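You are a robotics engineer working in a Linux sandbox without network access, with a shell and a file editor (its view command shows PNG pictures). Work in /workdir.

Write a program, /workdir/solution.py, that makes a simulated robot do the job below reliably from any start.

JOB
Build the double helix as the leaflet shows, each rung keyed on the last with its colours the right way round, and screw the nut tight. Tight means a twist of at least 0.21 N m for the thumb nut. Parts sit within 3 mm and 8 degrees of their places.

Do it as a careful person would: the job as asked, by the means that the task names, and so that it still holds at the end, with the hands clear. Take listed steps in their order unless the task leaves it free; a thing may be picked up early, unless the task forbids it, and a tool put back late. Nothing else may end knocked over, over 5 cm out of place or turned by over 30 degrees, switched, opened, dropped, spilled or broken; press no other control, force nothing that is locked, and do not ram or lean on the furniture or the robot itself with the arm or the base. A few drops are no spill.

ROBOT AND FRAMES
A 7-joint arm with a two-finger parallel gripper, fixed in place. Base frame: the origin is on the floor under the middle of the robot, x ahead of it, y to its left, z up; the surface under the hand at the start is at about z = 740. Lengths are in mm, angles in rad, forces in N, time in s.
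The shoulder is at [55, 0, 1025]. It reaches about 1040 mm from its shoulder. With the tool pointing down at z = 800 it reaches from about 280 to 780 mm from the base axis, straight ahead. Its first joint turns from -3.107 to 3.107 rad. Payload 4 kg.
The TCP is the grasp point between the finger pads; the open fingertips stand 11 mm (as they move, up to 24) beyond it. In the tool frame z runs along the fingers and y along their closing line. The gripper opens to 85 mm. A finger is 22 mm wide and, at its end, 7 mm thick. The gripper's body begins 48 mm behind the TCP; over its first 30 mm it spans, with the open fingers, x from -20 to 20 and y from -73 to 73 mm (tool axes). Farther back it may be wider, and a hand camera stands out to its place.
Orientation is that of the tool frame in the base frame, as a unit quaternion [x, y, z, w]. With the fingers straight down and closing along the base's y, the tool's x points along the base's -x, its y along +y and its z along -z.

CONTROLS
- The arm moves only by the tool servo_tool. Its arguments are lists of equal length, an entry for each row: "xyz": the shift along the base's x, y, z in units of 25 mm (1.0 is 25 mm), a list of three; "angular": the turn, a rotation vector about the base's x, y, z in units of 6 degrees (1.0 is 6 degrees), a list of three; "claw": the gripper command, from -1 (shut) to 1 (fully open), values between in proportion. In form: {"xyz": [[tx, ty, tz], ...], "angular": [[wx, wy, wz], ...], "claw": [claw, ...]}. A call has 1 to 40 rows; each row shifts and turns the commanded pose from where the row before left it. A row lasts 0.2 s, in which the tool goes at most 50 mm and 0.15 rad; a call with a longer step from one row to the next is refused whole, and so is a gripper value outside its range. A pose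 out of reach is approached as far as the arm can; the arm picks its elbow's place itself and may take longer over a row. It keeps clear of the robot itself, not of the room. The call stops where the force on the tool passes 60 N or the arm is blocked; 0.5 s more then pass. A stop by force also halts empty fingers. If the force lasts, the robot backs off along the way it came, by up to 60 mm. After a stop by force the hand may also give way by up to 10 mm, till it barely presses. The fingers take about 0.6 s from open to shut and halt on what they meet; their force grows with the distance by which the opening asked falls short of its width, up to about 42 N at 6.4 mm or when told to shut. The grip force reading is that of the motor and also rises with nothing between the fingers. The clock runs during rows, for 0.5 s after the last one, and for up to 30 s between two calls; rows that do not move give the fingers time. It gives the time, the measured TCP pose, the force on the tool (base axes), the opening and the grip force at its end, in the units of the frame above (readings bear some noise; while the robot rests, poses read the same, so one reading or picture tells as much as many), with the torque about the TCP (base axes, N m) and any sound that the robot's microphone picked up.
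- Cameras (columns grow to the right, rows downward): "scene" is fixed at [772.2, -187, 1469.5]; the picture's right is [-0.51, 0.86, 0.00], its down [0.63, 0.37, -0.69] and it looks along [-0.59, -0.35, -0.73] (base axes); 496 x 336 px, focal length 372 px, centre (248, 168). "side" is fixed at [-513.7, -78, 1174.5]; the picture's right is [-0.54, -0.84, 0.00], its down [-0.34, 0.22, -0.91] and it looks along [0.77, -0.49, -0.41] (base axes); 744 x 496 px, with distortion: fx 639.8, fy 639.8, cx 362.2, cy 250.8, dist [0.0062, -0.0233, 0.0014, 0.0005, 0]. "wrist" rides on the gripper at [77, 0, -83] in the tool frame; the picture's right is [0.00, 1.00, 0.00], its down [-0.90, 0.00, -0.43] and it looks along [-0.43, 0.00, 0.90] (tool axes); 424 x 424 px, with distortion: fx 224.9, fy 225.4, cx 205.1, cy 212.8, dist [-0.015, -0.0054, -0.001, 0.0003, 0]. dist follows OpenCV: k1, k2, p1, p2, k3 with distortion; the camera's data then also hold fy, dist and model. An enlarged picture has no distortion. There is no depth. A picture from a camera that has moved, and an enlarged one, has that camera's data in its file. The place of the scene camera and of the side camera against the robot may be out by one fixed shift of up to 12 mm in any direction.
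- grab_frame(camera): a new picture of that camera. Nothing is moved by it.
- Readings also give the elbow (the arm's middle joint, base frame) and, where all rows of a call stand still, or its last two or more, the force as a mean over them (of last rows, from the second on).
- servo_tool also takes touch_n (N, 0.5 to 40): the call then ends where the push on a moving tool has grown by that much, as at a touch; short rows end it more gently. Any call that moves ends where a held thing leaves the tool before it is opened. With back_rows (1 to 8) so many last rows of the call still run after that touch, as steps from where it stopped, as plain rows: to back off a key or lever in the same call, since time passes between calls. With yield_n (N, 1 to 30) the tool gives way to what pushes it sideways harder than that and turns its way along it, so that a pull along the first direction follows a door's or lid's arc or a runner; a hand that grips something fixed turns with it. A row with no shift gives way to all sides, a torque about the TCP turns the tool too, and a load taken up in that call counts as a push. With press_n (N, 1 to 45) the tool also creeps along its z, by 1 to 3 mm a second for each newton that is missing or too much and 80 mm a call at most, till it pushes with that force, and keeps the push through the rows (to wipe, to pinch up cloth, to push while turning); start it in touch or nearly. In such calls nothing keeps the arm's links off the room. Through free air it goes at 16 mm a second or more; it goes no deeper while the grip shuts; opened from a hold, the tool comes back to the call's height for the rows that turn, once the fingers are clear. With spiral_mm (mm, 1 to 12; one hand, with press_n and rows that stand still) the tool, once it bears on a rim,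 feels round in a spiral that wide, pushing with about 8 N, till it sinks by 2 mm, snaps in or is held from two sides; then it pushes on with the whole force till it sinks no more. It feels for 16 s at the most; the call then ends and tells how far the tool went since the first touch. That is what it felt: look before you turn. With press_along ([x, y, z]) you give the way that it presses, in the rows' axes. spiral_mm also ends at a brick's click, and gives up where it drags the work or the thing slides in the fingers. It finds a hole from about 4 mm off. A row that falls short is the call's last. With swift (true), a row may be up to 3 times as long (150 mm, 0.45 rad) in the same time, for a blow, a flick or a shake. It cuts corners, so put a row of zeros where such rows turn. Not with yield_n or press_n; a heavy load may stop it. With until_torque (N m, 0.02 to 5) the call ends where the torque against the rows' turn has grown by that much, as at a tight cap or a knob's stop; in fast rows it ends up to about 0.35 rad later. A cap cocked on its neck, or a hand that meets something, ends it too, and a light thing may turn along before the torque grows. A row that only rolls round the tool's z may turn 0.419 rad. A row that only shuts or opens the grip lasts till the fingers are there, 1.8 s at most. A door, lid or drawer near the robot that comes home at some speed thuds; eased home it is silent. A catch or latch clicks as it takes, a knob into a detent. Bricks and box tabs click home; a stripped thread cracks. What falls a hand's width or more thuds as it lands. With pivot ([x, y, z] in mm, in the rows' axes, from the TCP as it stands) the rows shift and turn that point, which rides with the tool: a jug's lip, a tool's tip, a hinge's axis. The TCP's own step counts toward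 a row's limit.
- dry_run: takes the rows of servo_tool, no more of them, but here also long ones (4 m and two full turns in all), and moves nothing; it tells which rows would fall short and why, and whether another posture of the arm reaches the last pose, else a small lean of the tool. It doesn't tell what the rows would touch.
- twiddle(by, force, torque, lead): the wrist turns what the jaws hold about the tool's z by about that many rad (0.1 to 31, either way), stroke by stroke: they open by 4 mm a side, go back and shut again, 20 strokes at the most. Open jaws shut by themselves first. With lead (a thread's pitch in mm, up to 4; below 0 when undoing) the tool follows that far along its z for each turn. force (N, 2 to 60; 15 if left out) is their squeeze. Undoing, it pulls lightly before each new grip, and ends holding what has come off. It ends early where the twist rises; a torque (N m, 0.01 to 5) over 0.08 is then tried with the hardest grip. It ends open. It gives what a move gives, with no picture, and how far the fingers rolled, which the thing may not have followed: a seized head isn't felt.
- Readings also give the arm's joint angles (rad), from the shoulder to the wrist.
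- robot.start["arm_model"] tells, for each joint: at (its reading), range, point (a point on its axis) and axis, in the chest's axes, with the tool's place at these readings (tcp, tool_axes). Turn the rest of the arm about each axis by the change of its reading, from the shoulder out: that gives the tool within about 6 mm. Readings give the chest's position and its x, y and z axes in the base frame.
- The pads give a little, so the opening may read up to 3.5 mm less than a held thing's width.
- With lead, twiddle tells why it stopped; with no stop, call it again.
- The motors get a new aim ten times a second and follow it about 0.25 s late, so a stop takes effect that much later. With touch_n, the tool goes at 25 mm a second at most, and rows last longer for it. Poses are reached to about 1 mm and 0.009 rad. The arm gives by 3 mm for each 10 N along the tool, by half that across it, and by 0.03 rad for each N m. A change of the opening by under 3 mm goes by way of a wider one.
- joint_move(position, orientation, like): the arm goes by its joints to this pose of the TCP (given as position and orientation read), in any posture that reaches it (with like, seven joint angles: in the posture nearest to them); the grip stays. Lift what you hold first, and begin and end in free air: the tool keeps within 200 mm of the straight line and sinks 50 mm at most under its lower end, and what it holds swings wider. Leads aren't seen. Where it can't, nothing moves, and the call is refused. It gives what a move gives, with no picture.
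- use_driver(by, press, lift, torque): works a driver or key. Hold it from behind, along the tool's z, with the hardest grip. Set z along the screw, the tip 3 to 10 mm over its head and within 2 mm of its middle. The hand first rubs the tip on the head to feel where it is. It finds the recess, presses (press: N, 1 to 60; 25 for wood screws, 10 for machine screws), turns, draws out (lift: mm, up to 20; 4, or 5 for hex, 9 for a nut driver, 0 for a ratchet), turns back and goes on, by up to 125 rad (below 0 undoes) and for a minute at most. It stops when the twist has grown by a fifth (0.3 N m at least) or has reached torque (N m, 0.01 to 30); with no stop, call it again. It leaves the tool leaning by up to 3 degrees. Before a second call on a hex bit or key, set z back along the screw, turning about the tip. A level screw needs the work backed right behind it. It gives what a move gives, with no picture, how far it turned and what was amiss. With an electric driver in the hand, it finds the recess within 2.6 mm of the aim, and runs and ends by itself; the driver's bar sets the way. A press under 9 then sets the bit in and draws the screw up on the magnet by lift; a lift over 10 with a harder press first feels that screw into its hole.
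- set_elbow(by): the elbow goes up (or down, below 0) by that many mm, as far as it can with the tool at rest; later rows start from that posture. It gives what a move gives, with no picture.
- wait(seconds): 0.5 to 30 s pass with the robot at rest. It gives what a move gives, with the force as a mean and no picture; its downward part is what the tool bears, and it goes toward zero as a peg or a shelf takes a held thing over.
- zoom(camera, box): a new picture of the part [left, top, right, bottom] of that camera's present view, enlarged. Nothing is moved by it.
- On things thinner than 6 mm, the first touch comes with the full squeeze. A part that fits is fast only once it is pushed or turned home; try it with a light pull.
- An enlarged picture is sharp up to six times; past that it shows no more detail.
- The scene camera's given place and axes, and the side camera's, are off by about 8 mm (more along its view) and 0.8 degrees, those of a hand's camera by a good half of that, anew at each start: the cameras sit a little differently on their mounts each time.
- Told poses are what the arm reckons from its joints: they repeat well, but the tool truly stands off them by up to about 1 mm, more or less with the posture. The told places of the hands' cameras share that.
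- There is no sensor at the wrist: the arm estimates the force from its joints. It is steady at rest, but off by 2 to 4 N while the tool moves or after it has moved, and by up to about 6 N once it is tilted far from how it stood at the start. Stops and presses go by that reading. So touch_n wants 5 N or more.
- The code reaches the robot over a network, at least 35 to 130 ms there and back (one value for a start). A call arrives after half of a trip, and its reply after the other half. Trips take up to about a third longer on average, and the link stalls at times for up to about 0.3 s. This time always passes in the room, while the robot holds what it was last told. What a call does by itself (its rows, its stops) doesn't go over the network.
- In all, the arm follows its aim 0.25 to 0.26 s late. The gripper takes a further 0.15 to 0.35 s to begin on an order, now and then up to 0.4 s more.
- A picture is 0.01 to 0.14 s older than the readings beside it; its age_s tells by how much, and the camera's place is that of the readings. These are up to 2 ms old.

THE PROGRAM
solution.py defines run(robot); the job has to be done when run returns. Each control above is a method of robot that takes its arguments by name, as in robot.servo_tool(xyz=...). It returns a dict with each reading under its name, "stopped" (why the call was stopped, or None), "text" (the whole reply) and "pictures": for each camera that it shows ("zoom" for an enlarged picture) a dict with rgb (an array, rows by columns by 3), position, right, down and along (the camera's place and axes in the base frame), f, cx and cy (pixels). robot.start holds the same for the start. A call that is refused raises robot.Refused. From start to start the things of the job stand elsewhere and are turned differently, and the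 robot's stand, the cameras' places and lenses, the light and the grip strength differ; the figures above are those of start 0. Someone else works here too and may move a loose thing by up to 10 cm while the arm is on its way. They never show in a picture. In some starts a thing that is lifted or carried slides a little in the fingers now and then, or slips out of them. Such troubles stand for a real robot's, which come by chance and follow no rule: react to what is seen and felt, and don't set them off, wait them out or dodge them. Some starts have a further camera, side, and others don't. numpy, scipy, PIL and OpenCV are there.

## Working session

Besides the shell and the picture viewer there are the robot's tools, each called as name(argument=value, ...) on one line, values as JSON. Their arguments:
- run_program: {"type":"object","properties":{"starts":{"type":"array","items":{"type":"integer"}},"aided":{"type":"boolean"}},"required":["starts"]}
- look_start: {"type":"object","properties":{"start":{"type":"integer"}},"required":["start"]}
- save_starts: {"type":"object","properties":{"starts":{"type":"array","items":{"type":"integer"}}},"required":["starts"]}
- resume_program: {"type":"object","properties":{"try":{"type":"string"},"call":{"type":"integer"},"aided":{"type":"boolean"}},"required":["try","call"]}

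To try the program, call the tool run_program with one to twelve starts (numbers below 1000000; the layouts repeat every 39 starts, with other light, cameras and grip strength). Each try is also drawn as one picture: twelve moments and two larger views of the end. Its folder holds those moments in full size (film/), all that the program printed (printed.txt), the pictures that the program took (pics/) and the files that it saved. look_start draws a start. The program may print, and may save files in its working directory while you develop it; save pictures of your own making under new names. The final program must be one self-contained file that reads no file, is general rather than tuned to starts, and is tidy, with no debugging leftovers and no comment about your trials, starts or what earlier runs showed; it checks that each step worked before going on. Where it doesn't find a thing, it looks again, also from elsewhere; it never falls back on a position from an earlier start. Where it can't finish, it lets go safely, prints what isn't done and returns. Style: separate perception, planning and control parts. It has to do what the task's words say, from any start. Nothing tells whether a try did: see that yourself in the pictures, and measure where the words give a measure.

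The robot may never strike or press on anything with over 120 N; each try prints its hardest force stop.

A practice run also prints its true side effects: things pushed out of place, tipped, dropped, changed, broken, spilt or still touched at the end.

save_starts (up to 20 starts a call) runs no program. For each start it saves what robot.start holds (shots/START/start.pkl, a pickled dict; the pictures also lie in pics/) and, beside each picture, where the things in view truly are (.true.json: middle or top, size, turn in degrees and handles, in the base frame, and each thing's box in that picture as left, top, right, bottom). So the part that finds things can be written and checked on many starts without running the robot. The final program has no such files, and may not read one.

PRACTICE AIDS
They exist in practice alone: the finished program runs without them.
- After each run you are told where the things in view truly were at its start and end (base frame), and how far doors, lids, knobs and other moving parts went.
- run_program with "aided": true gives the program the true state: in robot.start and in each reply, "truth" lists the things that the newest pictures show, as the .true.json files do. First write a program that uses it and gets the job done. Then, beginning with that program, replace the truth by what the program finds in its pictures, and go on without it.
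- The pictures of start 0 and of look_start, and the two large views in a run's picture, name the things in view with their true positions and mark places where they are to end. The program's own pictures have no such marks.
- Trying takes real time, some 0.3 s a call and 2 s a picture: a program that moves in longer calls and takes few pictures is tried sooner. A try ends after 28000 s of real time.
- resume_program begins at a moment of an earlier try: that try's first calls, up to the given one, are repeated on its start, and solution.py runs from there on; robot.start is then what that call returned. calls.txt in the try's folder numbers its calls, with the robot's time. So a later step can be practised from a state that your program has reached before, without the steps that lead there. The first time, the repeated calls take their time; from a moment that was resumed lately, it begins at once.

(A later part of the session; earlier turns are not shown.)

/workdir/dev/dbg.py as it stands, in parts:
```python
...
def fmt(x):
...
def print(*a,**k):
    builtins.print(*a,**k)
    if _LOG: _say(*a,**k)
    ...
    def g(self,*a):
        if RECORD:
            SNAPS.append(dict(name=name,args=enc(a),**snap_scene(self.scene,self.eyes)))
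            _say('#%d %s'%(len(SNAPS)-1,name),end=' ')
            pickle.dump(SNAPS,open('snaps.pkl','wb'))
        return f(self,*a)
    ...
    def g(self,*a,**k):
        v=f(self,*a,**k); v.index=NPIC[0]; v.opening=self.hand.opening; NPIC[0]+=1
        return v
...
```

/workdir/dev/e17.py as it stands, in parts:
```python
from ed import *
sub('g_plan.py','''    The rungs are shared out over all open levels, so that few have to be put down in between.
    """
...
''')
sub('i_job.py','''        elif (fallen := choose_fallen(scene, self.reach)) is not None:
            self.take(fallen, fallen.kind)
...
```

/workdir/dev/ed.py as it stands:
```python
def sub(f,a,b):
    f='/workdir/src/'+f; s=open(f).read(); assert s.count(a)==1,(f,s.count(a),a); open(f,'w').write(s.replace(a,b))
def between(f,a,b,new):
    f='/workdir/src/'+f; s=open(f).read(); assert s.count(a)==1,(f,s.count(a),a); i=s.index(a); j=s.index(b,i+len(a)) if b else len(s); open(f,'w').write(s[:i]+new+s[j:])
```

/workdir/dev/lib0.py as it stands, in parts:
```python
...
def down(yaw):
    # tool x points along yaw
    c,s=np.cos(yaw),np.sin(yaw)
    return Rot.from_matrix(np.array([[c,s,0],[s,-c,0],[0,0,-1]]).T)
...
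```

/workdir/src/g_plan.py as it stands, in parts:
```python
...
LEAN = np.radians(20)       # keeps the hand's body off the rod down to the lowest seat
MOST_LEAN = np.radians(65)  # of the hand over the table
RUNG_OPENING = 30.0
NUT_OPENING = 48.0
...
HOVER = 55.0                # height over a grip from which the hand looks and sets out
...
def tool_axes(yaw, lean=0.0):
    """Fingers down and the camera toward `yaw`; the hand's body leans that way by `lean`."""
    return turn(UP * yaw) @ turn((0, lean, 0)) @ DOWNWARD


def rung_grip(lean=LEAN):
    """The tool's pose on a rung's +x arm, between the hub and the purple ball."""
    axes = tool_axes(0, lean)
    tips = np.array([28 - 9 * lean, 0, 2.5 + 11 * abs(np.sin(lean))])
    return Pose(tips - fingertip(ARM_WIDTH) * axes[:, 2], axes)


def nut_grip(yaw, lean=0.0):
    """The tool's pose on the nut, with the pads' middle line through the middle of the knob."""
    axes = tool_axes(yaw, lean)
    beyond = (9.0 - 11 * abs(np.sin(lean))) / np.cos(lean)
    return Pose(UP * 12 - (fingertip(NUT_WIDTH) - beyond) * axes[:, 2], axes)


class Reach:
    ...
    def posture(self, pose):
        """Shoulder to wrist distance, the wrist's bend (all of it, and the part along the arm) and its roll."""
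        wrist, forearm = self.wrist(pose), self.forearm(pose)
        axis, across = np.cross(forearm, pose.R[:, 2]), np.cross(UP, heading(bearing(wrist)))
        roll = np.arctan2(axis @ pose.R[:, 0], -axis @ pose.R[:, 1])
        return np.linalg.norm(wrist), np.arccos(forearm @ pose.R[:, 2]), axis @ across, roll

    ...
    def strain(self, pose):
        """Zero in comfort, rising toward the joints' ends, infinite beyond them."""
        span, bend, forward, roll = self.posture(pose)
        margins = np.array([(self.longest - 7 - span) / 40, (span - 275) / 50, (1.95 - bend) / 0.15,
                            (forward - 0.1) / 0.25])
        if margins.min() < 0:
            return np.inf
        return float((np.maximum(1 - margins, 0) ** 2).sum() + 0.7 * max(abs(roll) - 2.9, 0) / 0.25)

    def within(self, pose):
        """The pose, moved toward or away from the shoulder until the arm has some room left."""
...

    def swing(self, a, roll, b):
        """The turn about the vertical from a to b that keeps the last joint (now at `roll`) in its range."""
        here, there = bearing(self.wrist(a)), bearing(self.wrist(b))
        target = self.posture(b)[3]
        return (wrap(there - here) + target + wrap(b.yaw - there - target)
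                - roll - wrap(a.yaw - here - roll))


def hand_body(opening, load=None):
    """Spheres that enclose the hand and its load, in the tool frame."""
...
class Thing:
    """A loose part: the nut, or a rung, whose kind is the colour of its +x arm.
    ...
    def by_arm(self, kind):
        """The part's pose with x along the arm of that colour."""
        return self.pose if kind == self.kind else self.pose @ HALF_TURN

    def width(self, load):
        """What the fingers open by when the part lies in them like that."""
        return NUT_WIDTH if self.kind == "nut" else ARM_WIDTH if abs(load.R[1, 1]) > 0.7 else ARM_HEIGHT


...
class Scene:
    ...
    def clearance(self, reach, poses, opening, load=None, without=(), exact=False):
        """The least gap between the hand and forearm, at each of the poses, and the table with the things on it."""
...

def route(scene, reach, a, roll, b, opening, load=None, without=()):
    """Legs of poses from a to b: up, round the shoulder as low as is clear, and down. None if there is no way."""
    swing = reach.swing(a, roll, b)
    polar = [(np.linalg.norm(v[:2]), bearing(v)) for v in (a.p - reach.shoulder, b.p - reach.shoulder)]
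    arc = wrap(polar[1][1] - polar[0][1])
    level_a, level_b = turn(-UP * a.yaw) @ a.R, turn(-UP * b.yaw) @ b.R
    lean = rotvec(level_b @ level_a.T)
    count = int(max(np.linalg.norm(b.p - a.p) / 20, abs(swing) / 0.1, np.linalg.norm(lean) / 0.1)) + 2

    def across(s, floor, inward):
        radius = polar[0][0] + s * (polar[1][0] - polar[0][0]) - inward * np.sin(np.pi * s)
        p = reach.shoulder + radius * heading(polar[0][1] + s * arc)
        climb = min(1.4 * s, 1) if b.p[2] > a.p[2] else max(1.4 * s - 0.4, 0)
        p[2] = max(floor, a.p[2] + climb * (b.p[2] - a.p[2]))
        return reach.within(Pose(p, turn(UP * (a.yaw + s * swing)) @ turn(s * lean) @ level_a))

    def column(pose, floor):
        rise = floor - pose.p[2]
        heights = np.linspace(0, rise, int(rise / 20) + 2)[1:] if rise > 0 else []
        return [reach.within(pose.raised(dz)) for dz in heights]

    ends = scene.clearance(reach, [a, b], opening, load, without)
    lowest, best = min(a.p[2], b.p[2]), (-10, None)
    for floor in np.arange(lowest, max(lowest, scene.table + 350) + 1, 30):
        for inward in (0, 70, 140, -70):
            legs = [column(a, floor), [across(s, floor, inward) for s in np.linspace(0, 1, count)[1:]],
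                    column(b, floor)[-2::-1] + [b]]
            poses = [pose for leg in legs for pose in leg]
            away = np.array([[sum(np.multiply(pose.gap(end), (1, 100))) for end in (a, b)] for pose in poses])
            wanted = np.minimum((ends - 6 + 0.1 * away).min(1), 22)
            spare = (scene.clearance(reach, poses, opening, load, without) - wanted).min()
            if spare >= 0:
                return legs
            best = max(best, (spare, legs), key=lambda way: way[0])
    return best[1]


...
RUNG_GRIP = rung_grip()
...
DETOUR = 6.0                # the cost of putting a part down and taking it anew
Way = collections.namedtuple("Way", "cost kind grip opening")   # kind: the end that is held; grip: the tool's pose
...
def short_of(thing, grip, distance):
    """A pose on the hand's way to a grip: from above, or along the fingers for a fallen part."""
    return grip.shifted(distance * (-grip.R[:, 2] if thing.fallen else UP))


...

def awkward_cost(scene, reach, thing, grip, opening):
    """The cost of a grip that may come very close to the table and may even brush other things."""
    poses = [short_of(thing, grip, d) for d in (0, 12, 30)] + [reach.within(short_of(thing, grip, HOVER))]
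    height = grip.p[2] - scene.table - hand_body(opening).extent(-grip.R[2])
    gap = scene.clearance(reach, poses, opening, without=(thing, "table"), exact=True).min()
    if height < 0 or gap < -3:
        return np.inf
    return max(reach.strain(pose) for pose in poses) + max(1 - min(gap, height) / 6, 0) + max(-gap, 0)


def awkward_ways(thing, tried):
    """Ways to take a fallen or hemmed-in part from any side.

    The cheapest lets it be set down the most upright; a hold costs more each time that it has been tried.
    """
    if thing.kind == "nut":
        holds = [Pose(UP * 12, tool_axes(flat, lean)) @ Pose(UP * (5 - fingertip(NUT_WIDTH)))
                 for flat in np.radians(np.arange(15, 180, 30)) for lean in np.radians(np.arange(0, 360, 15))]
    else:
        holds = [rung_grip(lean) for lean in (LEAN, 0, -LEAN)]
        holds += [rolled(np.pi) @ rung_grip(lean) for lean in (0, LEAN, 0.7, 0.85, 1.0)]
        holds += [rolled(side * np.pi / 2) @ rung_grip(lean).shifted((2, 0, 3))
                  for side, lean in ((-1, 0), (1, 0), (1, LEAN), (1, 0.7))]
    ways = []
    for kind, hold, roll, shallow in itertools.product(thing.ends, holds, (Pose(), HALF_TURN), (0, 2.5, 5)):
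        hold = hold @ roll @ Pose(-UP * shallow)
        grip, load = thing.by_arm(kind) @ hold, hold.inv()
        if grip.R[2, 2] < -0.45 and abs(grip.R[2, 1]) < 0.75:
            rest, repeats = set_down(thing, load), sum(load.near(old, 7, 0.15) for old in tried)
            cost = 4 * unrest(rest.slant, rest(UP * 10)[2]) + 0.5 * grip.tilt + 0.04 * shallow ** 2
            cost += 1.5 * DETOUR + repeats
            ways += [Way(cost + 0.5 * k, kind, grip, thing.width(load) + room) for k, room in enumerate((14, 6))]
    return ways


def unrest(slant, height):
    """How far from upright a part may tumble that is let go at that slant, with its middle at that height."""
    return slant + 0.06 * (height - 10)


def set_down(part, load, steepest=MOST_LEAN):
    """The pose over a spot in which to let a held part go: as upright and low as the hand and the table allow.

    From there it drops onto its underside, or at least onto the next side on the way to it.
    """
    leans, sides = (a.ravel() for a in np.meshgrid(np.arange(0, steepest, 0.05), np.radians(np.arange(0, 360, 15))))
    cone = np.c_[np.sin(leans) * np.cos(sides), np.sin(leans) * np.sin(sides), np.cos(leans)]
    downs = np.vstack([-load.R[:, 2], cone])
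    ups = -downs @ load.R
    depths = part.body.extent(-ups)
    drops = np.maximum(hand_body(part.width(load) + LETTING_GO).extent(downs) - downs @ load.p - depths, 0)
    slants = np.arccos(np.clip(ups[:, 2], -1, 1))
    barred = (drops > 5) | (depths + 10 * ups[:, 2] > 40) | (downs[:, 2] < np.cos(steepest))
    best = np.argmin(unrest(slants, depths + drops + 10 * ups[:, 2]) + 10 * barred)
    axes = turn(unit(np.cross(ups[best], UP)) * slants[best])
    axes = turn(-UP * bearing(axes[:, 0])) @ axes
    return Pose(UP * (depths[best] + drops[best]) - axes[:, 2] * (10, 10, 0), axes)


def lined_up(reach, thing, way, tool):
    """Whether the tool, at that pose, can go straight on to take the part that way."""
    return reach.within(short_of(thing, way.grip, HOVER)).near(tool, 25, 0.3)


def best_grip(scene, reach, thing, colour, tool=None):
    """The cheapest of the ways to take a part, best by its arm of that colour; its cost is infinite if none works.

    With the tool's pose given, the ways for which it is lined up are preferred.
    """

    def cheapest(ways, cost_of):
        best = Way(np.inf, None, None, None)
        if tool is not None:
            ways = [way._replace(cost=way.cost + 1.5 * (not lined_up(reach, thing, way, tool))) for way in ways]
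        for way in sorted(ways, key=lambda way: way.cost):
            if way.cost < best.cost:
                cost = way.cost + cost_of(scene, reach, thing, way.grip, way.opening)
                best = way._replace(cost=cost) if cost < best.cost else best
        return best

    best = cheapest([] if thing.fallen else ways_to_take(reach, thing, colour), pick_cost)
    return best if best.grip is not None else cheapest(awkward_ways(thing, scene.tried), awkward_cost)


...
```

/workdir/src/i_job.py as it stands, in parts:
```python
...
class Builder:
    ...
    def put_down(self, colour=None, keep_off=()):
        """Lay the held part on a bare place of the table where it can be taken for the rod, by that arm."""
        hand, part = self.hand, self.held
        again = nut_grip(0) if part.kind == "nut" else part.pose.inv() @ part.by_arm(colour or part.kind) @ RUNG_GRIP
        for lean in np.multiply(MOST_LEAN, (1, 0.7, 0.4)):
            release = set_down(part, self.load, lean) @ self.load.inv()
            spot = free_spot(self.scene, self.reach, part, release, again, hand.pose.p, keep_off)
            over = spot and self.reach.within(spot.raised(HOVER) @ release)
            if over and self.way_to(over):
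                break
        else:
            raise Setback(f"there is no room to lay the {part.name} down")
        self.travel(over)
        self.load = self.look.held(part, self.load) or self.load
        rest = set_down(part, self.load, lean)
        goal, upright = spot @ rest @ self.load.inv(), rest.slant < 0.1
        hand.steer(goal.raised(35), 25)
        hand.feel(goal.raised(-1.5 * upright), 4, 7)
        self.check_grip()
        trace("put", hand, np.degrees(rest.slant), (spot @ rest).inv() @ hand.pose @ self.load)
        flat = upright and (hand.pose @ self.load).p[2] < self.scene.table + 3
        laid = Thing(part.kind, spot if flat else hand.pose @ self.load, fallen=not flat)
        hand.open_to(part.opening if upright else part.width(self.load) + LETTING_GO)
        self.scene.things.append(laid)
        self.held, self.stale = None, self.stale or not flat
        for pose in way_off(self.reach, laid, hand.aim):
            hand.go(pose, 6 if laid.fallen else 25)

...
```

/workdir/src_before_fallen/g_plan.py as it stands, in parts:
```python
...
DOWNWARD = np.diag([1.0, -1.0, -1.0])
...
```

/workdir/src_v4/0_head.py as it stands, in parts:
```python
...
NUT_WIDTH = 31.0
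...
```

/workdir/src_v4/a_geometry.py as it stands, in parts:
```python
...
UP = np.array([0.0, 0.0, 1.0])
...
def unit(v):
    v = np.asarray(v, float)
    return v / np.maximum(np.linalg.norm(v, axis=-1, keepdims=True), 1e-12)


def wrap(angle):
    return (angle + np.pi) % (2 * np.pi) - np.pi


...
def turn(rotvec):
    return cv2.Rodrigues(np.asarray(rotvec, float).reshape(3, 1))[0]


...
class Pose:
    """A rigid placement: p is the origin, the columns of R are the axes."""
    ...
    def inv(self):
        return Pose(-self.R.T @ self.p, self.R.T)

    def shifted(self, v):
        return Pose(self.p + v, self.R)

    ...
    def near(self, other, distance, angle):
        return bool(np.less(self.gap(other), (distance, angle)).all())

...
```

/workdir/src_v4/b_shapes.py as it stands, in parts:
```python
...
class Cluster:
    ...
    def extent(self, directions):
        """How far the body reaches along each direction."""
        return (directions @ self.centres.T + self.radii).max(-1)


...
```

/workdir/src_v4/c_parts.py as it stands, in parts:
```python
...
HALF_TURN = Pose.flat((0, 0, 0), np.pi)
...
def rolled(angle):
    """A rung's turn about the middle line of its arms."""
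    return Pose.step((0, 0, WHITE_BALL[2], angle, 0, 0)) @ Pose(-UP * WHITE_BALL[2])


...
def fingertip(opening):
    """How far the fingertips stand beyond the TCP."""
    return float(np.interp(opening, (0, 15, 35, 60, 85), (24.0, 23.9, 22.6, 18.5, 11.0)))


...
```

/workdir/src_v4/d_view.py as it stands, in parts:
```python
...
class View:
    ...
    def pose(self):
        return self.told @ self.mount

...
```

```bash
cd /workdir && cp -r src src_v5 && cat > dev/e18.py <<'EOF'
from ed import *
sub('g_plan.py','''MOST_LEAN = np.radians(65)  # of the hand over the table
''','''STEEP = np.radians(46)      # a hand that leans more does not travel or turn
MOST_LEAN = np.radians(65)  # of the hand over the table
''')
sub('g_plan.py','''        if margins.min() < 0:
            return np.inf
''','''        if margins.min() < 0 or (pose.tilt > STEEP and abs(roll - self.posture(self.easing(pose)[-1])[3]) > np.pi):
            return np.inf
''')
sub('g_plan.py','''    def swing(self, a, roll, b):''','''    def easing(self, pose):
        """Poses that lead from a steeply leaning hand to a nearly upright one, a little higher."""
        spin = (pose.tilt - LEAN) * unit(np.cross(UP, pose.R[:, 2]))
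        return [self.within(Pose(pose.p + 60 * s * UP, turn(s * spin) @ pose.R)) for s in np.linspace(0.2, 1, 5)]

    def swing(self, a, roll, b):''')
sub('g_plan.py','''def route(scene, reach, a, roll, b, opening, load=None, without=()):
    """Legs of poses from a to b: up, round the shoulder as low as is clear, and down. None if there is no way."""
    swing = reach.swing(a, roll, b)
''','''def route(scene, reach, start, roll, goal, opening, load=None, without=()):
    """Legs of poses to the goal: up, round the shoulder as low as is clear, and down. None if there is no way."""
    first, last = (reach.easing(end) if end.tilt > STEEP and not start.near(goal, 40, 0.35) else []
                   for end in (start, goal))
    a, b = ([start] + first)[-1], ([goal] + last)[-1]
    swing = reach.swing(a, roll + wrap(reach.posture(a)[3] - reach.posture(start)[3]), b)
''')
sub('g_plan.py','''    ends = scene.clearance(reach, [a, b], opening, load, without)
''','''    ends = scene.clearance(reach, [start, goal], opening, load, without)
''')
sub('g_plan.py','''            legs = [column(a, floor), [across(s, floor, inward) for s in np.linspace(0, 1, count)[1:]],
                    column(b, floor)[-2::-1] + [b]]
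''','''            legs = [first + column(a, floor), [across(s, floor, inward) for s in np.linspace(0, 1, count)[1:]],
                    column(b, floor)[-2::-1] + last[::-1] + [goal]]
''')
sub('g_plan.py','''for end in (a, b)] for pose in poses])''','''for end in (start, goal)] for pose in poses])''')
between('g_plan.py','def awkward_cost(','def set_down(','''def awkward_cost(scene, reach, thing, grip, opening):
    """The cost of a grip that may even brush other things."""
    poses = [short_of(thing, grip, d) for d in (0, 12, 30)] + [reach.within(short_of(thing, grip, HOVER))]
    gap = scene.clearance(reach, poses, opening, without=(thing, "table"), exact=True).min()
    return np.inf if gap < -3 else max(reach.strain(pose) for pose in poses) + max(1 - gap / 6, 0) + max(-gap, 0)


def holds_from_any_side(thing):
    """(tool's pose on the part, the angle by which the closing fingers roll the part about its x axis)."""
    if thing.kind == "nut":
        return [(Pose(UP * 12, tool_axes(flat, lean)) @ Pose(UP * (5 - fingertip(NUT_WIDTH))), 0)
                for flat in np.radians(np.arange(15, 180, 30)) for lean in np.radians(np.arange(0, 360, 15))]
    holds = [(rolled(roll) @ rung_grip(lean), 0) for roll in (0, np.pi) for lean in (LEAN, 0)] + [(rung_grip(-LEAN), 0)]
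    return holds + [(rolled(side * np.pi / 2) @ rung_grip(lean).shifted((2, 0, 3)), side * askew)
                    for side, lean in ((-1, 0), (1, 0), (1, LEAN), (1, 0.7)) for askew in (0, 0.1, 0.2, 0.3)]


def awkward_ways(thing, table, tried=()):
    """Ways to take a fallen or hemmed-in part that keep the hand off the table, if only just.

    The cheapest lets the part be set down the most upright; a hold costs more each time that it has been tried.
    """
    ways = []
    for kind, (hold, askew), roll, shallow in itertools.product(
            thing.ends, holds_from_any_side(thing), (Pose(), HALF_TURN), (0, 2.5, 5)):
        hold = hold @ roll @ Pose(-UP * shallow)
        grip, load = thing.by_arm(kind) @ rolled(askew) @ hold, hold.inv()
        if grip.slant < np.pi - MOST_LEAN:
            continue
        rest, repeats = set_down(thing, load), sum(load.near(old, 7, 0.15) for old in tried)
        cost = 1.5 * DETOUR + 4 * unrest(rest.slant, rest(UP * 10)[2]) + repeats
        cost += 0.5 * grip.tilt + 4 * abs(askew) + 0.04 * shallow ** 2
        for tight, opening in enumerate(thing.width(load) + np.array([14, 6 + 10 * abs(askew)])):
            height = grip.p[2] - table - hand_body(opening).extent(-grip.R[2])
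            if height > 0:
                ways.append(Way(cost + 0.5 * tight + max(1 - height / 6, 0), kind, grip, opening))
    return ways


def unrest(slant, height):
    """How badly a part ends up that is let go at that slant, its middle at that height: upright, on its side or back."""
    return np.min([rank + np.abs(slant - rest) for rank, rest in ((0, 0), (1, 1.52), (1.4, 2.73))], 0) + 0.06 * (height - 10)


''')
sub('g_plan.py','awkward_ways(thing, scene.tried)','awkward_ways(thing, scene.table, scene.tried)')
sub('g_plan.py','''def lined_up(''','''def next_grip(part, rest, colour):
    """The tool's pose over a spot for taking a part again that was let go there in the pose `rest`."""
    if rest.slant > 2:
        return min(awkward_ways(Thing(part.kind, rest, fallen=True), 0), key=lambda way: way.cost).grip
    return nut_grip(0) if part.kind == "nut" else part.pose.inv() @ part.by_arm(colour) @ RUNG_GRIP


def lined_up(''')
sub('i_job.py','''        again = nut_grip(0) if part.kind == "nut" else part.pose.inv() @ part.by_arm(colour or part.kind) @ RUNG_GRIP
        for lean in np.multiply(MOST_LEAN, (1, 0.7, 0.4)):
            release = set_down(part, self.load, lean) @ self.load.inv()
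''','''        for lean in np.multiply(MOST_LEAN, (1, 0.7, 0.4)):
            rest = set_down(part, self.load, lean)
            release, again = rest @ self.load.inv(), next_grip(part, rest, colour or part.kind)
''')
EOF
PYTHONPATH=dev python dev/e18.py && cat > dev/t39.py <<'EOF'
exec(open('/workdir/dev/boot.py').read())
def lying(kind,roll,pitch,z):
    return Thing(kind,Pose((0,0,z),turn((0,np.radians(pitch),0))@turn((np.radians(roll),0,0))),True)
# poses as measured: <.. 763.8|22.8 -7.1 yaw> printed with the flip
for name,text in (('back',(23.7,22.8,-7.1)),('back2',(23.7,-22.8,7.1))):
    R=turn(np.radians((text[1],text[2],0)))@DOWNWARD.T
    th=Thing('red',Pose((0,0,text[0]),R),True)
    print(name,'lowest',th.pose.p[2]-th.body.extent(-R[2]),'middle',th.middle)
    t=time.time(); ws=sorted(awkward_ways(th,0),key=lambda w:w.cost); print(len(ws),time.time()-t)
    for w in ws[:14]:
        ld=w.grip.inv()@th.by_arm(w.kind); r=set_down(th,ld)
        print('  %.2f %s tilt %.0f open %.0f h %.1f load %s rest %.0f com %.1f'%(w.cost,w.kind,np.degrees(w.grip.tilt),w.opening,w.grip.p[2]-hand_body(w.opening).extent(-w.grip.R[2]),fmt(ld),np.degrees(r.slant),r(UP*10)[2]))
part=Thing('red',Pose(),True)
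for lean in (0,LEAN):
  for st in (1,0.7,0.4):
    ld=(rolled(np.pi)@rung_grip(lean)).inv(); r=set_down(part,ld,st*MOST_LEAN); g=next_grip(part,r,'red')
    print(lean,st,fmt(r),np.degrees(r.slant),r(UP*10)[2],'again',fmt(g),np.degrees(g.tilt))
for st in (1,0.7,0.4):
    ld=(rolled(np.pi/2)@rung_grip(LEAN).shifted((2,0,3))).inv(); r=set_down(part,ld,st*MOST_LEAN); print('side',st,fmt(r),np.degrees(r.slant),r(UP*10)[2])
for name,th in (('nut back',Thing('nut',Pose((0,0,19),DOWNWARD),True)),('nut side',Thing('nut',Pose((0,0,15.5),turn((0,np.pi/2,0))@turn((0,0,np.pi/12))),True))):
    t=time.time(); ws=sorted(awkward_ways(th,0),key=lambda w:w.cost); print(name,len(ws),time.time()-t)
    for w in ws[:40:5]:
        ld=w.grip.inv()@th.pose; r=set_down(th,ld)
        print('  %.2f %s tilt %.0f open %.0f h %.1f load %s rest %.0f com %.1f'%(w.cost,w.kind,np.degrees(w.grip.tilt),w.opening,w.grip.p[2]-hand_body(w.opening).extent(-w.grip.R[2]),fmt(ld),np.degrees(r.slant),r(UP*10)[2]))
EOF
python dev/t39.py
```

```text
back lowest -2.690118579682043 middle [ 1.2   3.87 14.56]
96 0.059711456298828125
  14.66 red tilt 55 open 23 h 0.3 load <26.4 -10.3 30.0|77.7 16.8 -180.0> rest 41 com 15.6
  14.66 red tilt 55 open 23 h 0.3 load <-26.4 10.3 30.0|77.7 16.8 -0.0> rest 41 com 15.6
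  14.68 red tilt 55 open 23 h 1.7 load <26.4 -10.3 32.5|77.7 16.8 -180.0> rest 41 com 15.6
  14.68 red tilt 55 open 23 h 1.7 load <-26.4 10.3 32.5|77.7 16.8 -0.0> rest 41 com 15.6
  14.69 red tilt 60 open 23 h 0.4 load <-18.1 10.3 39.2|75.1 33.5 -0.0> rest 44 com 15.5
  14.69 red tilt 60 open 23 h 0.4 load <18.1 -10.3 39.2|75.1 33.5 -180.0> rest 44 com 15.5
  14.73 red tilt 60 open 23 h 1.6 load <-18.1 10.3 41.7|75.1 33.5 -0.0> rest 44 com 15.5
  14.73 red tilt 60 open 23 h 1.6 load <18.1 -10.3 41.7|75.1 33.5 -180.0> rest 44 com 15.5
  14.79 red tilt 55 open 17 h 2.5 load <26.4 -10.3 30.0|77.7 16.8 -180.0> rest 41 com 15.6
  14.79 red tilt 55 open 17 h 2.5 load <-26.4 10.3 30.0|77.7 16.8 -0.0> rest 41 com 15.6
  14.80 red tilt 50 open 23 h 3.0 load <26.7 -10.0 31.5|72.0 17.2 -180.0> rest 46 com 15.7
  14.80 red tilt 50 open 23 h 3.0 load <-26.7 10.0 31.5|72.0 17.2 0.0> rest 46 com 15.7
  14.80 red tilt 55 open 17 h 3.9 load <26.4 -10.3 32.5|77.7 16.8 -180.0> rest 41 com 15.6
  14.80 red tilt 55 open 17 h 3.9 load <-26.4 10.3 32.5|77.7 16.8 -0.0> rest 41 com 15.6
back2 lowest -2.6901185796820393 middle [-1.2  -3.87 14.56]
96 0.08651161193847656
  14.66 yellow tilt 55 open 23 h 0.3 load <26.4 -10.3 30.0|77.7 16.8 -180.0> rest 41 com 15.6
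  14.66 yellow tilt 55 open 23 h 0.3 load <-26.4 10.3 30.0|77.7 16.8 -0.0> rest 41 com 15.6
  14.68 yellow tilt 55 open 23 h 1.7 load <26.4 -10.3 32.5|77.7 16.8 -180.0> rest 41 com 15.6
  14.68 yellow tilt 55 open 23 h 1.7 load <-26.4 10.3 32.5|77.7 16.8 -0.0> rest 41 com 15.6
  14.69 yellow tilt 60 open 23 h 0.4 load <-18.1 10.3 39.2|75.1 33.5 -0.0> rest 44 com 15.5
  14.69 yellow tilt 60 open 23 h 0.4 load <18.1 -10.3 39.2|75.1 33.5 -180.0> rest 44 com 15.5
  14.73 yellow tilt 60 open 23 h 1.6 load <-18.1 10.3 41.7|75.1 33.5 -0.0> rest 44 com 15.5
  14.73 yellow tilt 60 open 23 h 1.6 load <18.1 -10.3 41.7|75.1 33.5 -180.0> rest 44 com 15.5
  14.79 yellow tilt 55 open 17 h 2.5 load <26.4 -10.3 30.0|77.7 16.8 -180.0> rest 41 com 15.6
  14.79 yellow tilt 55 open 17 h 2.5 load <-26.4 10.3 30.0|77.7 16.8 -0.0> rest 41 com 15.6
  14.80 yellow tilt 50 open 23 h 3.0 load <26.7 -10.0 31.5|72.0 17.2 -180.0> rest 46 com 15.7
  14.80 yellow tilt 50 open 23 h 3.0 load <-26.7 10.0 31.5|72.0 17.2 -0.0> rest 46 com 15.7
  14.80 yellow tilt 55 open 17 h 3.9 load <26.4 -10.3 32.5|77.7 16.8 -180.0> rest 41 com 15.6
  14.80 yellow tilt 55 open 17 h 3.9 load <-26.4 10.3 32.5|77.7 16.8 -0.0> rest 41 com 15.6
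0 1 <-0.9 -3.8 27.2|22.2 -5.7 -0.0> 157.08168819476708 18.003651819386924 again <33.7 17.9 32.8|56.2 -5.0 163.4> 56.43780437203691
0 0.7 <-0.9 -3.8 27.2|22.2 -5.7 -0.0> 157.08168819476708 18.003651819386924 again <33.7 17.9 32.8|56.2 -5.0 163.4> 56.43780437203691
0 0.4 <-0.9 -3.8 27.2|22.2 -5.7 -0.0> 157.08168819476708 18.003651819386924 again <33.7 17.9 32.8|56.2 -5.0 163.4> 56.43780437203691
0.3490658503988659 1 <-1.2 -3.4 25.2|19.9 -7.5 -0.0> 158.7659419806751 15.861583419301397 again <33.3 18.3 31.0|57.9 -2.7 163.0> 58.01010850524742
0.3490658503988659 0.7 <-1.2 -3.4 25.2|19.9 -7.5 -0.0> 158.7659419806751 15.861583419301397 again <33.3 18.3 31.0|57.9 -2.7 163.0> 58.01010850524742
0.3490658503988659 0.4 <-1.2 -3.4 25.2|19.9 -7.5 -0.0> 158.7659419806751 15.861583419301397 again <33.3 18.3 31.0|57.9 -2.7 163.0> 58.01010850524742
side 1 <1.5 -4.7 6.9|-28.3 -9.6 0.0> 29.83943151126356 15.575254442934575
side 0.7 <0.6 -7.5 9.3|-48.6 -4.6 -0.0> 48.821088221549324 15.835811558805881
side 0.4 <0.2 -9.9 15.1|-84.0 -8.1 -0.0> 84.29914114881439 16.126626200586564
nut back 408 0.1708071231842041
  15.51 nut tilt 30 open 45 h 2.2 load <-6.0 -0.0 10.0|-8.3 28.8 -17.2> rest 87 com 15.6
  15.51 nut tilt 30 open 45 h 2.2 load <-6.0 0.0 10.0|22.0 -20.4 130.9> rest 87 com 15.6
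  15.51 nut tilt 30 open 45 h 2.2 load <-6.0 -0.0 10.0|22.0 20.4 49.1> rest 87 com 15.6
  15.62 nut tilt 30 open 45 h 0.0 load <-6.0 0.0 7.5|8.3 -28.8 162.8> rest 87 com 15.6
  15.62 nut tilt 30 open 45 h 0.0 load <-6.0 0.0 7.5|29.1 7.3 76.9> rest 87 com 15.6
  15.82 nut tilt 0 open 45 h 5.4 load <-0.0 -0.0 8.4|-0.0 0.0 -15.0> rest 157 com 13.4
  15.82 nut tilt 0 open 45 h 5.4 load <0.0 -0.0 8.4|-0.0 -0.0 45.0> rest 157 com 13.4
  15.82 nut tilt 0 open 45 h 5.4 load <-0.0 -0.0 8.4|-0.0 -0.0 -105.0> rest 157 com 13.4
nut side 132 0.1254885196685791
  9.26 nut tilt 30 open 45 h 8.5 load <-10.4 -0.0 23.9|22.1 -55.9 -28.2> rest 0 com 10.0
  9.64 nut tilt 45 open 45 h 8.8 load <8.5 0.0 28.8|13.8 -42.8 159.2> rest 0 com 10.0
  9.89 nut tilt 45 open 37 h 6.1 load <-8.5 -0.0 26.3|13.8 -42.8 -20.8> rest 0 com 10.0
  10.26 nut tilt 30 open 45 h 12.8 load <-10.4 -0.0 28.9|22.1 -55.9 -28.2> rest 0 com 10.0
  10.40 nut tilt 30 open 45 h 8.5 load <10.4 0.0 23.9|22.1 -55.9 151.8> rest 11 com 11.5
  10.84 nut tilt 15 open 37 h 8.7 load <-11.6 -0.0 21.0|38.5 -65.3 -46.0> rest 12 com 11.6
  11.09 nut tilt 15 open 37 h 11.2 load <-11.6 -0.0 23.5|38.5 -65.3 -46.0> rest 12 com 11.6
  11.67 nut tilt 15 open 45 h 10.0 load <11.6 -0.0 21.0|38.5 -65.3 134.0> rest 26 com 12.9
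```

```bash
cd /workdir && ls && ls src dev && wc -l src/*.py && md5sum solution.py final_v1.py
```

```text
__pycache__
dev
final_v1.py
pics
runs
shots
solution.py
src
src_before_fallen
src_v2
src_v3
src_v4
src_v5
start0
dev:
a.png
b.png
ba.py
boot.py
build.sh
dbg.py
e1.py
e10.py
e11.py
e12.py
e13.py
e14.py
e15.py
e16.py
e17.py
e18.py
e2.py
e3.py
e4.py
e5.py
e6.py
e7.py
e8.py
e9.py
ed.py
final.sh
fitrung.py
fitstand.py
head.py
judge.py
leaf0.png
lib0.py
lib1.py
mkresume.py
o.png
p.pkl
scenes.png
sheet.py
state.py
sum.sh
t1.py
t10.py
t11.py
t12.py
t13.py
t14.py
t2.py
t20.py
t21.py
t22.py
t23.py
t24.py
t25.py
t26.py
t27.py
t28.py
t29.py
t3.py
t30.py
t31.py
t32.py
t33.py
t34.py
t35.py
t36.py
t37.py
t38.py
t39.py
t4.py
t5.py
t6.py
t7.py
t8.py
t9.py
t_detect.py
t_lay.py
t_reach.py
t_work.py
util.py
wrists.png
x1.py
x10.py
x11.py
x2.py
x3.py
x4.py
x5.py
x6.py
x7.py
x8.py
x9.py

src:
0_head.py
a_geometry.py
b_shapes.py
c_parts.py
d_view.py
e_detect.py
e_fallen.py
e_held.py
f_calib.py
f_look.py
g_plan.py
h_control.py
i_job.py
    44 src/0_head.py
    84 src/a_geometry.py
   154 src/b_shapes.py
   119 src/c_parts.py
   153 src/d_view.py
   197 src/e_detect.py
    80 src/e_fallen.py
    38 src/e_held.py
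    25 src/f_calib.py
   215 src/f_look.py
   608 src/g_plan.py
   120 src/h_control.py
   564 src/i_job.py
  2401 total
58eabda138b2650f2233e2bab3212fdf  solution.py
58eabda138b2650f2233e2bab3212fdf  final_v1.py
```

```bash
cd /workdir && cat src/0_head.py src/a_geometry.py src/c_parts.py && cat src/h_control.py
```

```text
"""Build the double helix: ten keyed rungs on the stand's rod, then the thumb nut.

A rung is held by one arm with the hand leaning away from the rod, so that it can be
carried right down to its seat. All fine positions come from fitting models of the parts
to enlarged pictures of the wrist camera, which is first calibrated on the stand.

Perception (Lookout) notes what it sees in the Scene, planning picks grips and routes
from it, and control (Hand, Builder) carries them out and checks each step.

Lengths are in mm, angles in rad, forces in N.
"""

import collections
import copy
import itertools

import cv2
import numpy as np
from scipy import ndimage
from scipy.optimize import brentq, linear_sum_assignment
from scipy.spatial import ConvexHull
from scipy.spatial.transform import Rotation

# The leaflet: the colours of one strand from the bottom up. With the label toward the
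# reader it starts on the right and turns anticlockwise, seen from above.
STRAND = ("red", "green", "yellow", "blue", "blue", "red", "green", "yellow", "red", "blue")
PARTNER = {"red": "yellow", "yellow": "red", "green": "blue", "blue": "green"}
TWIST = np.radians(36)

# The kit.
TABLE_Z = 740.0
HUB_HEIGHT = 17.0
ARM_WIDTH = 14.0
ARM_HEIGHT = 9.0
COLLAR_TOP = 26.0
KEY_HEIGHT = 4.0
ROD_TOP = 214.0
NUT_HEIGHT = 19.0
NUT_WIDTH = 31.0
NUT_SEAT = COLLAR_TOP + len(STRAND) * HUB_HEIGHT + KEY_HEIGHT
THREAD_PITCH = 1.25

EDGE_CONTRAST = 0.012       # the weakest relative change per pixel that counts as an edge
SURE = 0.5                  # the share of an outline that proves a part is there
# --------------------------------------------------------------------------
# Geometry
# --------------------------------------------------------------------------

UP = np.array([0.0, 0.0, 1.0])
DOWNWARD = np.diag([1.0, -1.0, -1.0])


def unit(v):
    v = np.asarray(v, float)
    return v / np.maximum(np.linalg.norm(v, axis=-1, keepdims=True), 1e-12)


def wrap(angle):
    return (angle + np.pi) % (2 * np.pi) - np.pi


def heading(angle):
    return np.array([np.cos(angle), np.sin(angle), 0.0])


def bearing(v):
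    return float(np.arctan2(v[1], v[0]))


def turn(rotvec):
    return cv2.Rodrigues(np.asarray(rotvec, float).reshape(3, 1))[0]


def rotvec(matrix):
    return Rotation.from_matrix(matrix).as_rotvec()


class Pose:
    """A rigid placement: p is the origin, the columns of R are the axes."""

    def __init__(self, p=(0, 0, 0), R=None):
        self.p = np.array(p, float)
        self.R = np.eye(3) if R is None else np.array(R, float)

    @staticmethod
    def flat(p, yaw):
        return Pose(p, turn(UP * yaw))

    @staticmethod
    def step(x):
        return Pose(x[:3], turn(x[3:6]))

    def __matmul__(self, other):
        return Pose(self.p + self.R @ other.p, self.R @ other.R)

    def __call__(self, points):
        return np.asarray(points, float) @ self.R.T + self.p

    def inv(self):
        return Pose(-self.R.T @ self.p, self.R.T)

    def shifted(self, v):
        return Pose(self.p + v, self.R)

    def raised(self, dz):
        return self.shifted(UP * dz)

    def gap(self, other):
        """Distance and angle to another pose."""
        return (float(np.linalg.norm(self.p - other.p)),
                float(np.linalg.norm(rotvec(self.R.T @ other.R))))

    def near(self, other, distance, angle):
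        return bool(np.less(self.gap(other), (distance, angle)).all())

    @property
    def yaw(self):
        return bearing(self.R[:, 0])

    @property
    def tilt(self):
        """The angle of the z axis to the vertical, whether it points up or down."""
        return min(self.slant, np.pi - self.slant)

    @property
    def slant(self):
        """The angle of the z axis to straight up."""
        return float(np.arccos(np.clip(self.R[2, 2], -1, 1)))
# --------------------------------------------------------------------------
# Perception: models of the parts and of the fingers
# --------------------------------------------------------------------------

WHITE_BALL = np.array([50.0, 0.0, 10.5])
PURPLE_BALL = np.array([49.5, 16.1, 19.0])
ARM_TOP = np.array([(x, y, 15.0) for x in range(16, 42, 2) for y in range(-6, 7, 2)])
HALF_TURN = Pose.flat((0, 0, 0), np.pi)
PURPLE_CORES = np.array([end(PURPLE_BALL) + offset for end in (Pose(), HALF_TURN)
                         for offset in itertools.product((-2.4, 0, 2.4), repeat=3)])


def rolled(angle):
    """A rung's turn about the middle line of its arms."""
    return Pose.step((0, 0, WHITE_BALL[2], angle, 0, 0)) @ Pose(-UP * WHITE_BALL[2])


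def key_pair(height, yaw):
    return [Block.box((5.1, -6, height), (12.3, 6, height + KEY_HEIGHT), Pose.flat((0, 0, 0), yaw + half),
                      taper=1.2, counts=(3, 4, 3, 4), creases=True) for half in (0, np.pi)]


def rung_model():
    """Origin under the middle of the hub, x along the red or green arm."""
    shapes = [Drum(14.03, 0, HUB_HEIGHT, rims=(HUB_HEIGHT,), sides=6),
              Marks(circle(UP * HUB_HEIGHT, 4.46, 24))] + key_pair(HUB_HEIGHT, TWIST)
    next_white = Pose.flat(UP * HUB_HEIGHT, TWIST)(WHITE_BALL)
    for end in (Pose(), HALF_TURN):
        shapes += [Ball(end(WHITE_BALL), 7.5), Ball(end(PURPLE_BALL), 5.77),
                   Block.box((12, -6.9, 6), (45, 6.9, 15), end, counts=(12, 0, 12, 0))]
        links = [WHITE_BALL + s * (PURPLE_BALL - WHITE_BALL) for s in (0.4, 0.55, 0.7)]
        links += [PURPLE_BALL + s * unit(next_white - PURPLE_BALL) for s in (5.5, 7.5)]
        shapes += [Ball(end(centre), 3.1, count=0) for centre in links]
    return shapes


def rung_underside():
    """The edges that a rung shows besides when it does not lie upright: the hub's lower rim and its slot."""
    return [Marks(circle(np.zeros(3), 14.03, 40), *[segment((-12, y, 0), (12, y, 0), 8) for y in (-6.4, 6.4)])]


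def stand_model():
    """Origin under the middle of the base, the label toward -y."""
    label = [(-28, -60, 16.6), (28, -60, 16.6), (28, -36, 16.6), (-28, -36, 16.6)]
    return [Drum(69.8, 1.8, 14.2, rims=(1.8, 14.2), count=96),
            Marks(*[segment(label[i], label[(i + 1) % 4], (14, 7)[i % 2]) for i in range(4)]),
            Drum(14.03, 16, COLLAR_TOP, rims=(16, COLLAR_TOP), count=32, sides=3),
            Drum(3.97, COLLAR_TOP, 198.5, rims=(198.5,), count=24, sides=50),
            Drum(3.97, 198.5, ROD_TOP - 1.7, sides=10),
            Drum(3.0, ROD_TOP - 0.5, ROD_TOP, rims=(ROD_TOP,), count=24)] + key_pair(COLLAR_TOP, 0)


def nut_model(sides=0):
    """Origin under the middle of the brass collar, x toward a corner of the knob."""
    corners = np.array([16 * heading(i * np.pi / 6) for i in range(12)])
    return [Block(corners + UP * 5, corners + UP * NUT_HEIGHT, counts=(4,) * 12, creases=True, sides=2 * sides),
            Marks(circle(UP * NUT_HEIGHT, 4.24, 32), circle(np.zeros(3), 4.24, 32)),
            Drum(11.5, 0, 5, rims=(0, 5), count=36, sides=sides)]


def leaflet_point(across, up):
    """A point of the board; the origin is the middle of its foot, y points to the back."""
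    return np.stack(np.broadcast_arrays(across, 0.5 * np.asarray(up), 0.866 * np.asarray(up)), -1).astype(float)


def leaflet_model():
    corners = leaflet_point([-210, 210, 210, -210], [0, 0, 302, 302])
    return [Marks(*[segment(corners[i - 1], corners[i], 24) for i in range(4)])]


def leaflet_body(margin):
    x, top = 210 + margin, 265 + margin
    return Block([(-x, -margin, 0), (x, -margin, 0), (x, 200, 0), (-x, 200, 0)],
                 [(-x, 153 - margin, top), (x, 153 - margin, top), (x, 200, top), (-x, 200, top)])


def fingertip(opening):
    """How far the fingertips stand beyond the TCP."""
    return float(np.interp(opening, (0, 15, 35, 60, 85), (24.0, 23.9, 22.6, 18.5, 11.0)))


def finger_screens(opening, margin):
    """The parts of the hand that stand in the wrist camera's picture, in the tool frame."""
    inner, tip = max(opening / 2 - margin, 0), fingertip(opening) + margin
    shapes = [Block.box((-22, -45, -100), (22 + margin, 45, -45))]
    for side in (Pose(), HALF_TURN):
        shapes += [Block.box((-11 - margin, inner, tip - 42), (11 + margin, opening / 2 + 8 + margin, tip), side),
                   Block.box((-9, inner + 4, tip - 42), (9 + margin, opening / 2 + 14 + margin, tip - 4), side),
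                   Block.box((-20, inner + 1, -80), (20 + margin, 78, tip - 36), side)]
    return shapes


RUNG, STAND, NUT, LEAFLET = rung_model(), stand_model(), nut_model(), leaflet_model()
STAND_BASE, FALLEN_RUNG, FALLEN_NUT = STAND[:3], RUNG + rung_underside(), nut_model(sides=4)


def seat(level):
    """Where the rung of that level belongs on the stand, x along the strand's own arm."""
    return Pose.flat(UP * (COLLAR_TOP + level * HUB_HEIGHT), level * TWIST)


def strand_end(level, colour):
    """The place on the stand of that level's arm of that colour."""
    return seat(level) if colour == STRAND[level] else seat(level) @ HALF_TURN


def stand_patches(levels):
    """(colour, points) of the coloured faces that show how the stand is turned: its label and its top rungs."""
    patches = [("orange", np.array([(x, y, 16.6) for x in range(-27, 28, 3) for y in range(-59, -36, 3)]))]
    for level in range(max(levels - 3, 0), levels):
        patches += [(colour, strand_end(level, colour)(ARM_TOP)) for colour in (STRAND[level], PARTNER[STRAND[level]])]
    return patches


def helix_screens(stand, levels):
    """The rungs that are already on the stand, as things that hide its edges."""
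    solid = [Drum(15.5, 0, HUB_HEIGHT + KEY_HEIGHT + 1), Block.box((-59, -9, 2), (59, 9, 19))]
    solid += [Ball(end(PURPLE_BALL), 11, count=0) for end in (Pose(), HALF_TURN)]
    return [(solid, stand @ seat(level)) for level in range(levels)]
# --------------------------------------------------------------------------
# Control: the hand and the cameras
# --------------------------------------------------------------------------

class Hand:
    """Moves the tool. `aim` follows the commanded pose and `pose` the measured one."""

    def __init__(self, robot):
        self.robot, self.claw = robot, 1.0
        self.take(robot.start, anchor=True)

    def take(self, reply, anchor=False):
        self.reply = reply
        self.pose = Pose(reply["position"], Rotation.from_quat(reply["orientation"]).as_matrix())
        self.opening, joints = reply["opening"], reply["joint angles"]
        self.roll, self.wound_up = joints[6], abs(joints[2]) > 1.2 or joints[5] < 0
        if anchor:
            self.aim = self.pose

    @property
    def pushed(self):
        """Whether the last move ran into something."""
        return "passed its limit" in (self.reply["stopped"] or "") or np.linalg.norm(self.reply["force"]) > 15

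    def follow(self, poses, step=40.0, **options):
        """Go through the poses, in rows of at most `step` mm. Tells whether the last one was reached."""
        rows, last = [], self.aim
        for pose in poses:
            shift, spin = pose.p - last.p, rotvec(pose.R @ last.R.T)
            count = int(max(np.linalg.norm(shift) / step, np.linalg.norm(spin) / 0.14)) + 1
            rows += [(shift / count, spin / count)] * count
            last = pose
        for i in range(0, len(rows), 40):
            shifts, spins = (np.array(column) for column in zip(*rows[i:i + 40]))
            for shift, spin in zip(shifts, spins):
                self.aim = Pose(self.aim.p + shift, turn(spin) @ self.aim.R)
            self.take(self.robot.servo_tool(xyz=(shifts / 25).tolist(), angular=(spins / np.radians(6)).tolist(),
                                            claw=[self.claw] * len(shifts), **options))
            if self.reply["stopped"] or "out of reach" in self.reply["text"]:
                self.aim = self.pose
                return False
            if self.pose.gap(self.aim)[0] > 6:
                return False
        return True

    def go(self, pose, step=25.0):
        return self.follow([pose], step)

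    def steer(self, pose, step=10.0):
        """A move through free air; part of what the tool misses by is made up in the next move."""
        reached = self.go(pose, step)
        self.aim = Pose(self.aim.p + 0.6 * (self.pose.p - self.aim.p),
                        turn(0.4 * rotvec(self.pose.R @ self.aim.R.T)) @ self.aim.R)
        return reached

    def feel(self, pose, step, force):
        """A straight move that ends at a touch. Tells whether it got through without one."""
        start = self.aim
        if self.follow([pose], step, touch_n=force):
            return True
        if "row's line" in (self.reply["stopped"] or ""):
            way = pose.p - start.p
            share = (self.pose.p - start.p) @ way / max(way @ way, 1e-9)
            spin = np.clip(share, 0, 1) * rotvec(pose.R @ start.R.T)
            self.aim = Pose(start.p + share * way, turn(spin) @ start.R)
        return False

    def change_posture(self, joints):
        """Keep the pose, but hold it with joint angles like these."""
        try:
            self.take(self.robot.joint_move(position=self.reply["position"], orientation=self.reply["orientation"],
                                            like=list(map(float, joints))), anchor=True)
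        except self.robot.Refused as refusal:
            print(f"The arm keeps its posture: {refusal}")

    def settle(self):
        self.take(self.robot.wait(seconds=0.6), anchor=True)

    def open_to(self, opening):
        self.claw = float(np.clip(opening / 42.5 - 1, -1, 1))
        still = [[0.0, 0.0, 0.0]] * 2
        self.take(self.robot.servo_tool(xyz=still, angular=still, claw=[self.claw] * 2))

    def shut(self):
        self.open_to(0)

    def twiddle(self, by, torque):
        """Turn the nut; the fingers end open. Tells whether the twist rose to that torque."""
        self.take(self.robot.twiddle(by=by, force=15, torque=torque, lead=np.sign(by) * THREAD_PITCH), anchor=True)
        self.claw = min(self.opening / 42.5 - 1, 1.0)
        return "torque asked for" in (self.reply["stopped"] or "")


class Eyes:
    """Takes pictures; those of the wrist camera come with the calibrated mount and the fingers' outline."""

    def __init__(self, robot, hand):
        self.robot, self.hand = robot, hand
        self.mount, self.calibrated = Pose(), False
        self.first = View(robot.start["pictures"]["wrist"])
        self.camera = hand.pose.inv() @ self.first.told

    def wrist_view(self, picture, screens):
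        fingers = finger_screens(self.hand.opening, 1.0 if self.calibrated else 9.0)
        return View(picture, self.mount, [(fingers, self.hand.pose), *screens])

    def frame(self, camera="wrist", screens=()):
        picture = self.robot.grab_frame(camera=camera)["pictures"][camera]
        return self.wrist_view(picture, screens) if camera == "wrist" else View(picture)

    def close_up(self, points, margin, screens=()):
        """An enlarged picture of the wrist camera around the points, with `margin` mm to spare."""
        local = (self.hand.pose @ self.camera @ self.mount).inv()(np.atleast_2d(points))
        uv, spare = self.first.pixels(local), margin * self.first.f / np.maximum(local[:, 2:], 30)
        low, high = (uv - spare).min(0), (uv + spare).max(0)
        size = np.array(self.first.rgb.shape[1::-1])
        side = np.clip((high - low).max(), size.max() / 6, size.min())
        corner = np.clip((low + high - side) / 2, 0, size - side)
        box = np.clip([*corner, *(corner + side)], 0, size.max()).round(1).tolist()
        return self.wrist_view(self.robot.zoom(camera="wrist", box=box)["pictures"]["zoom"], screens)
```

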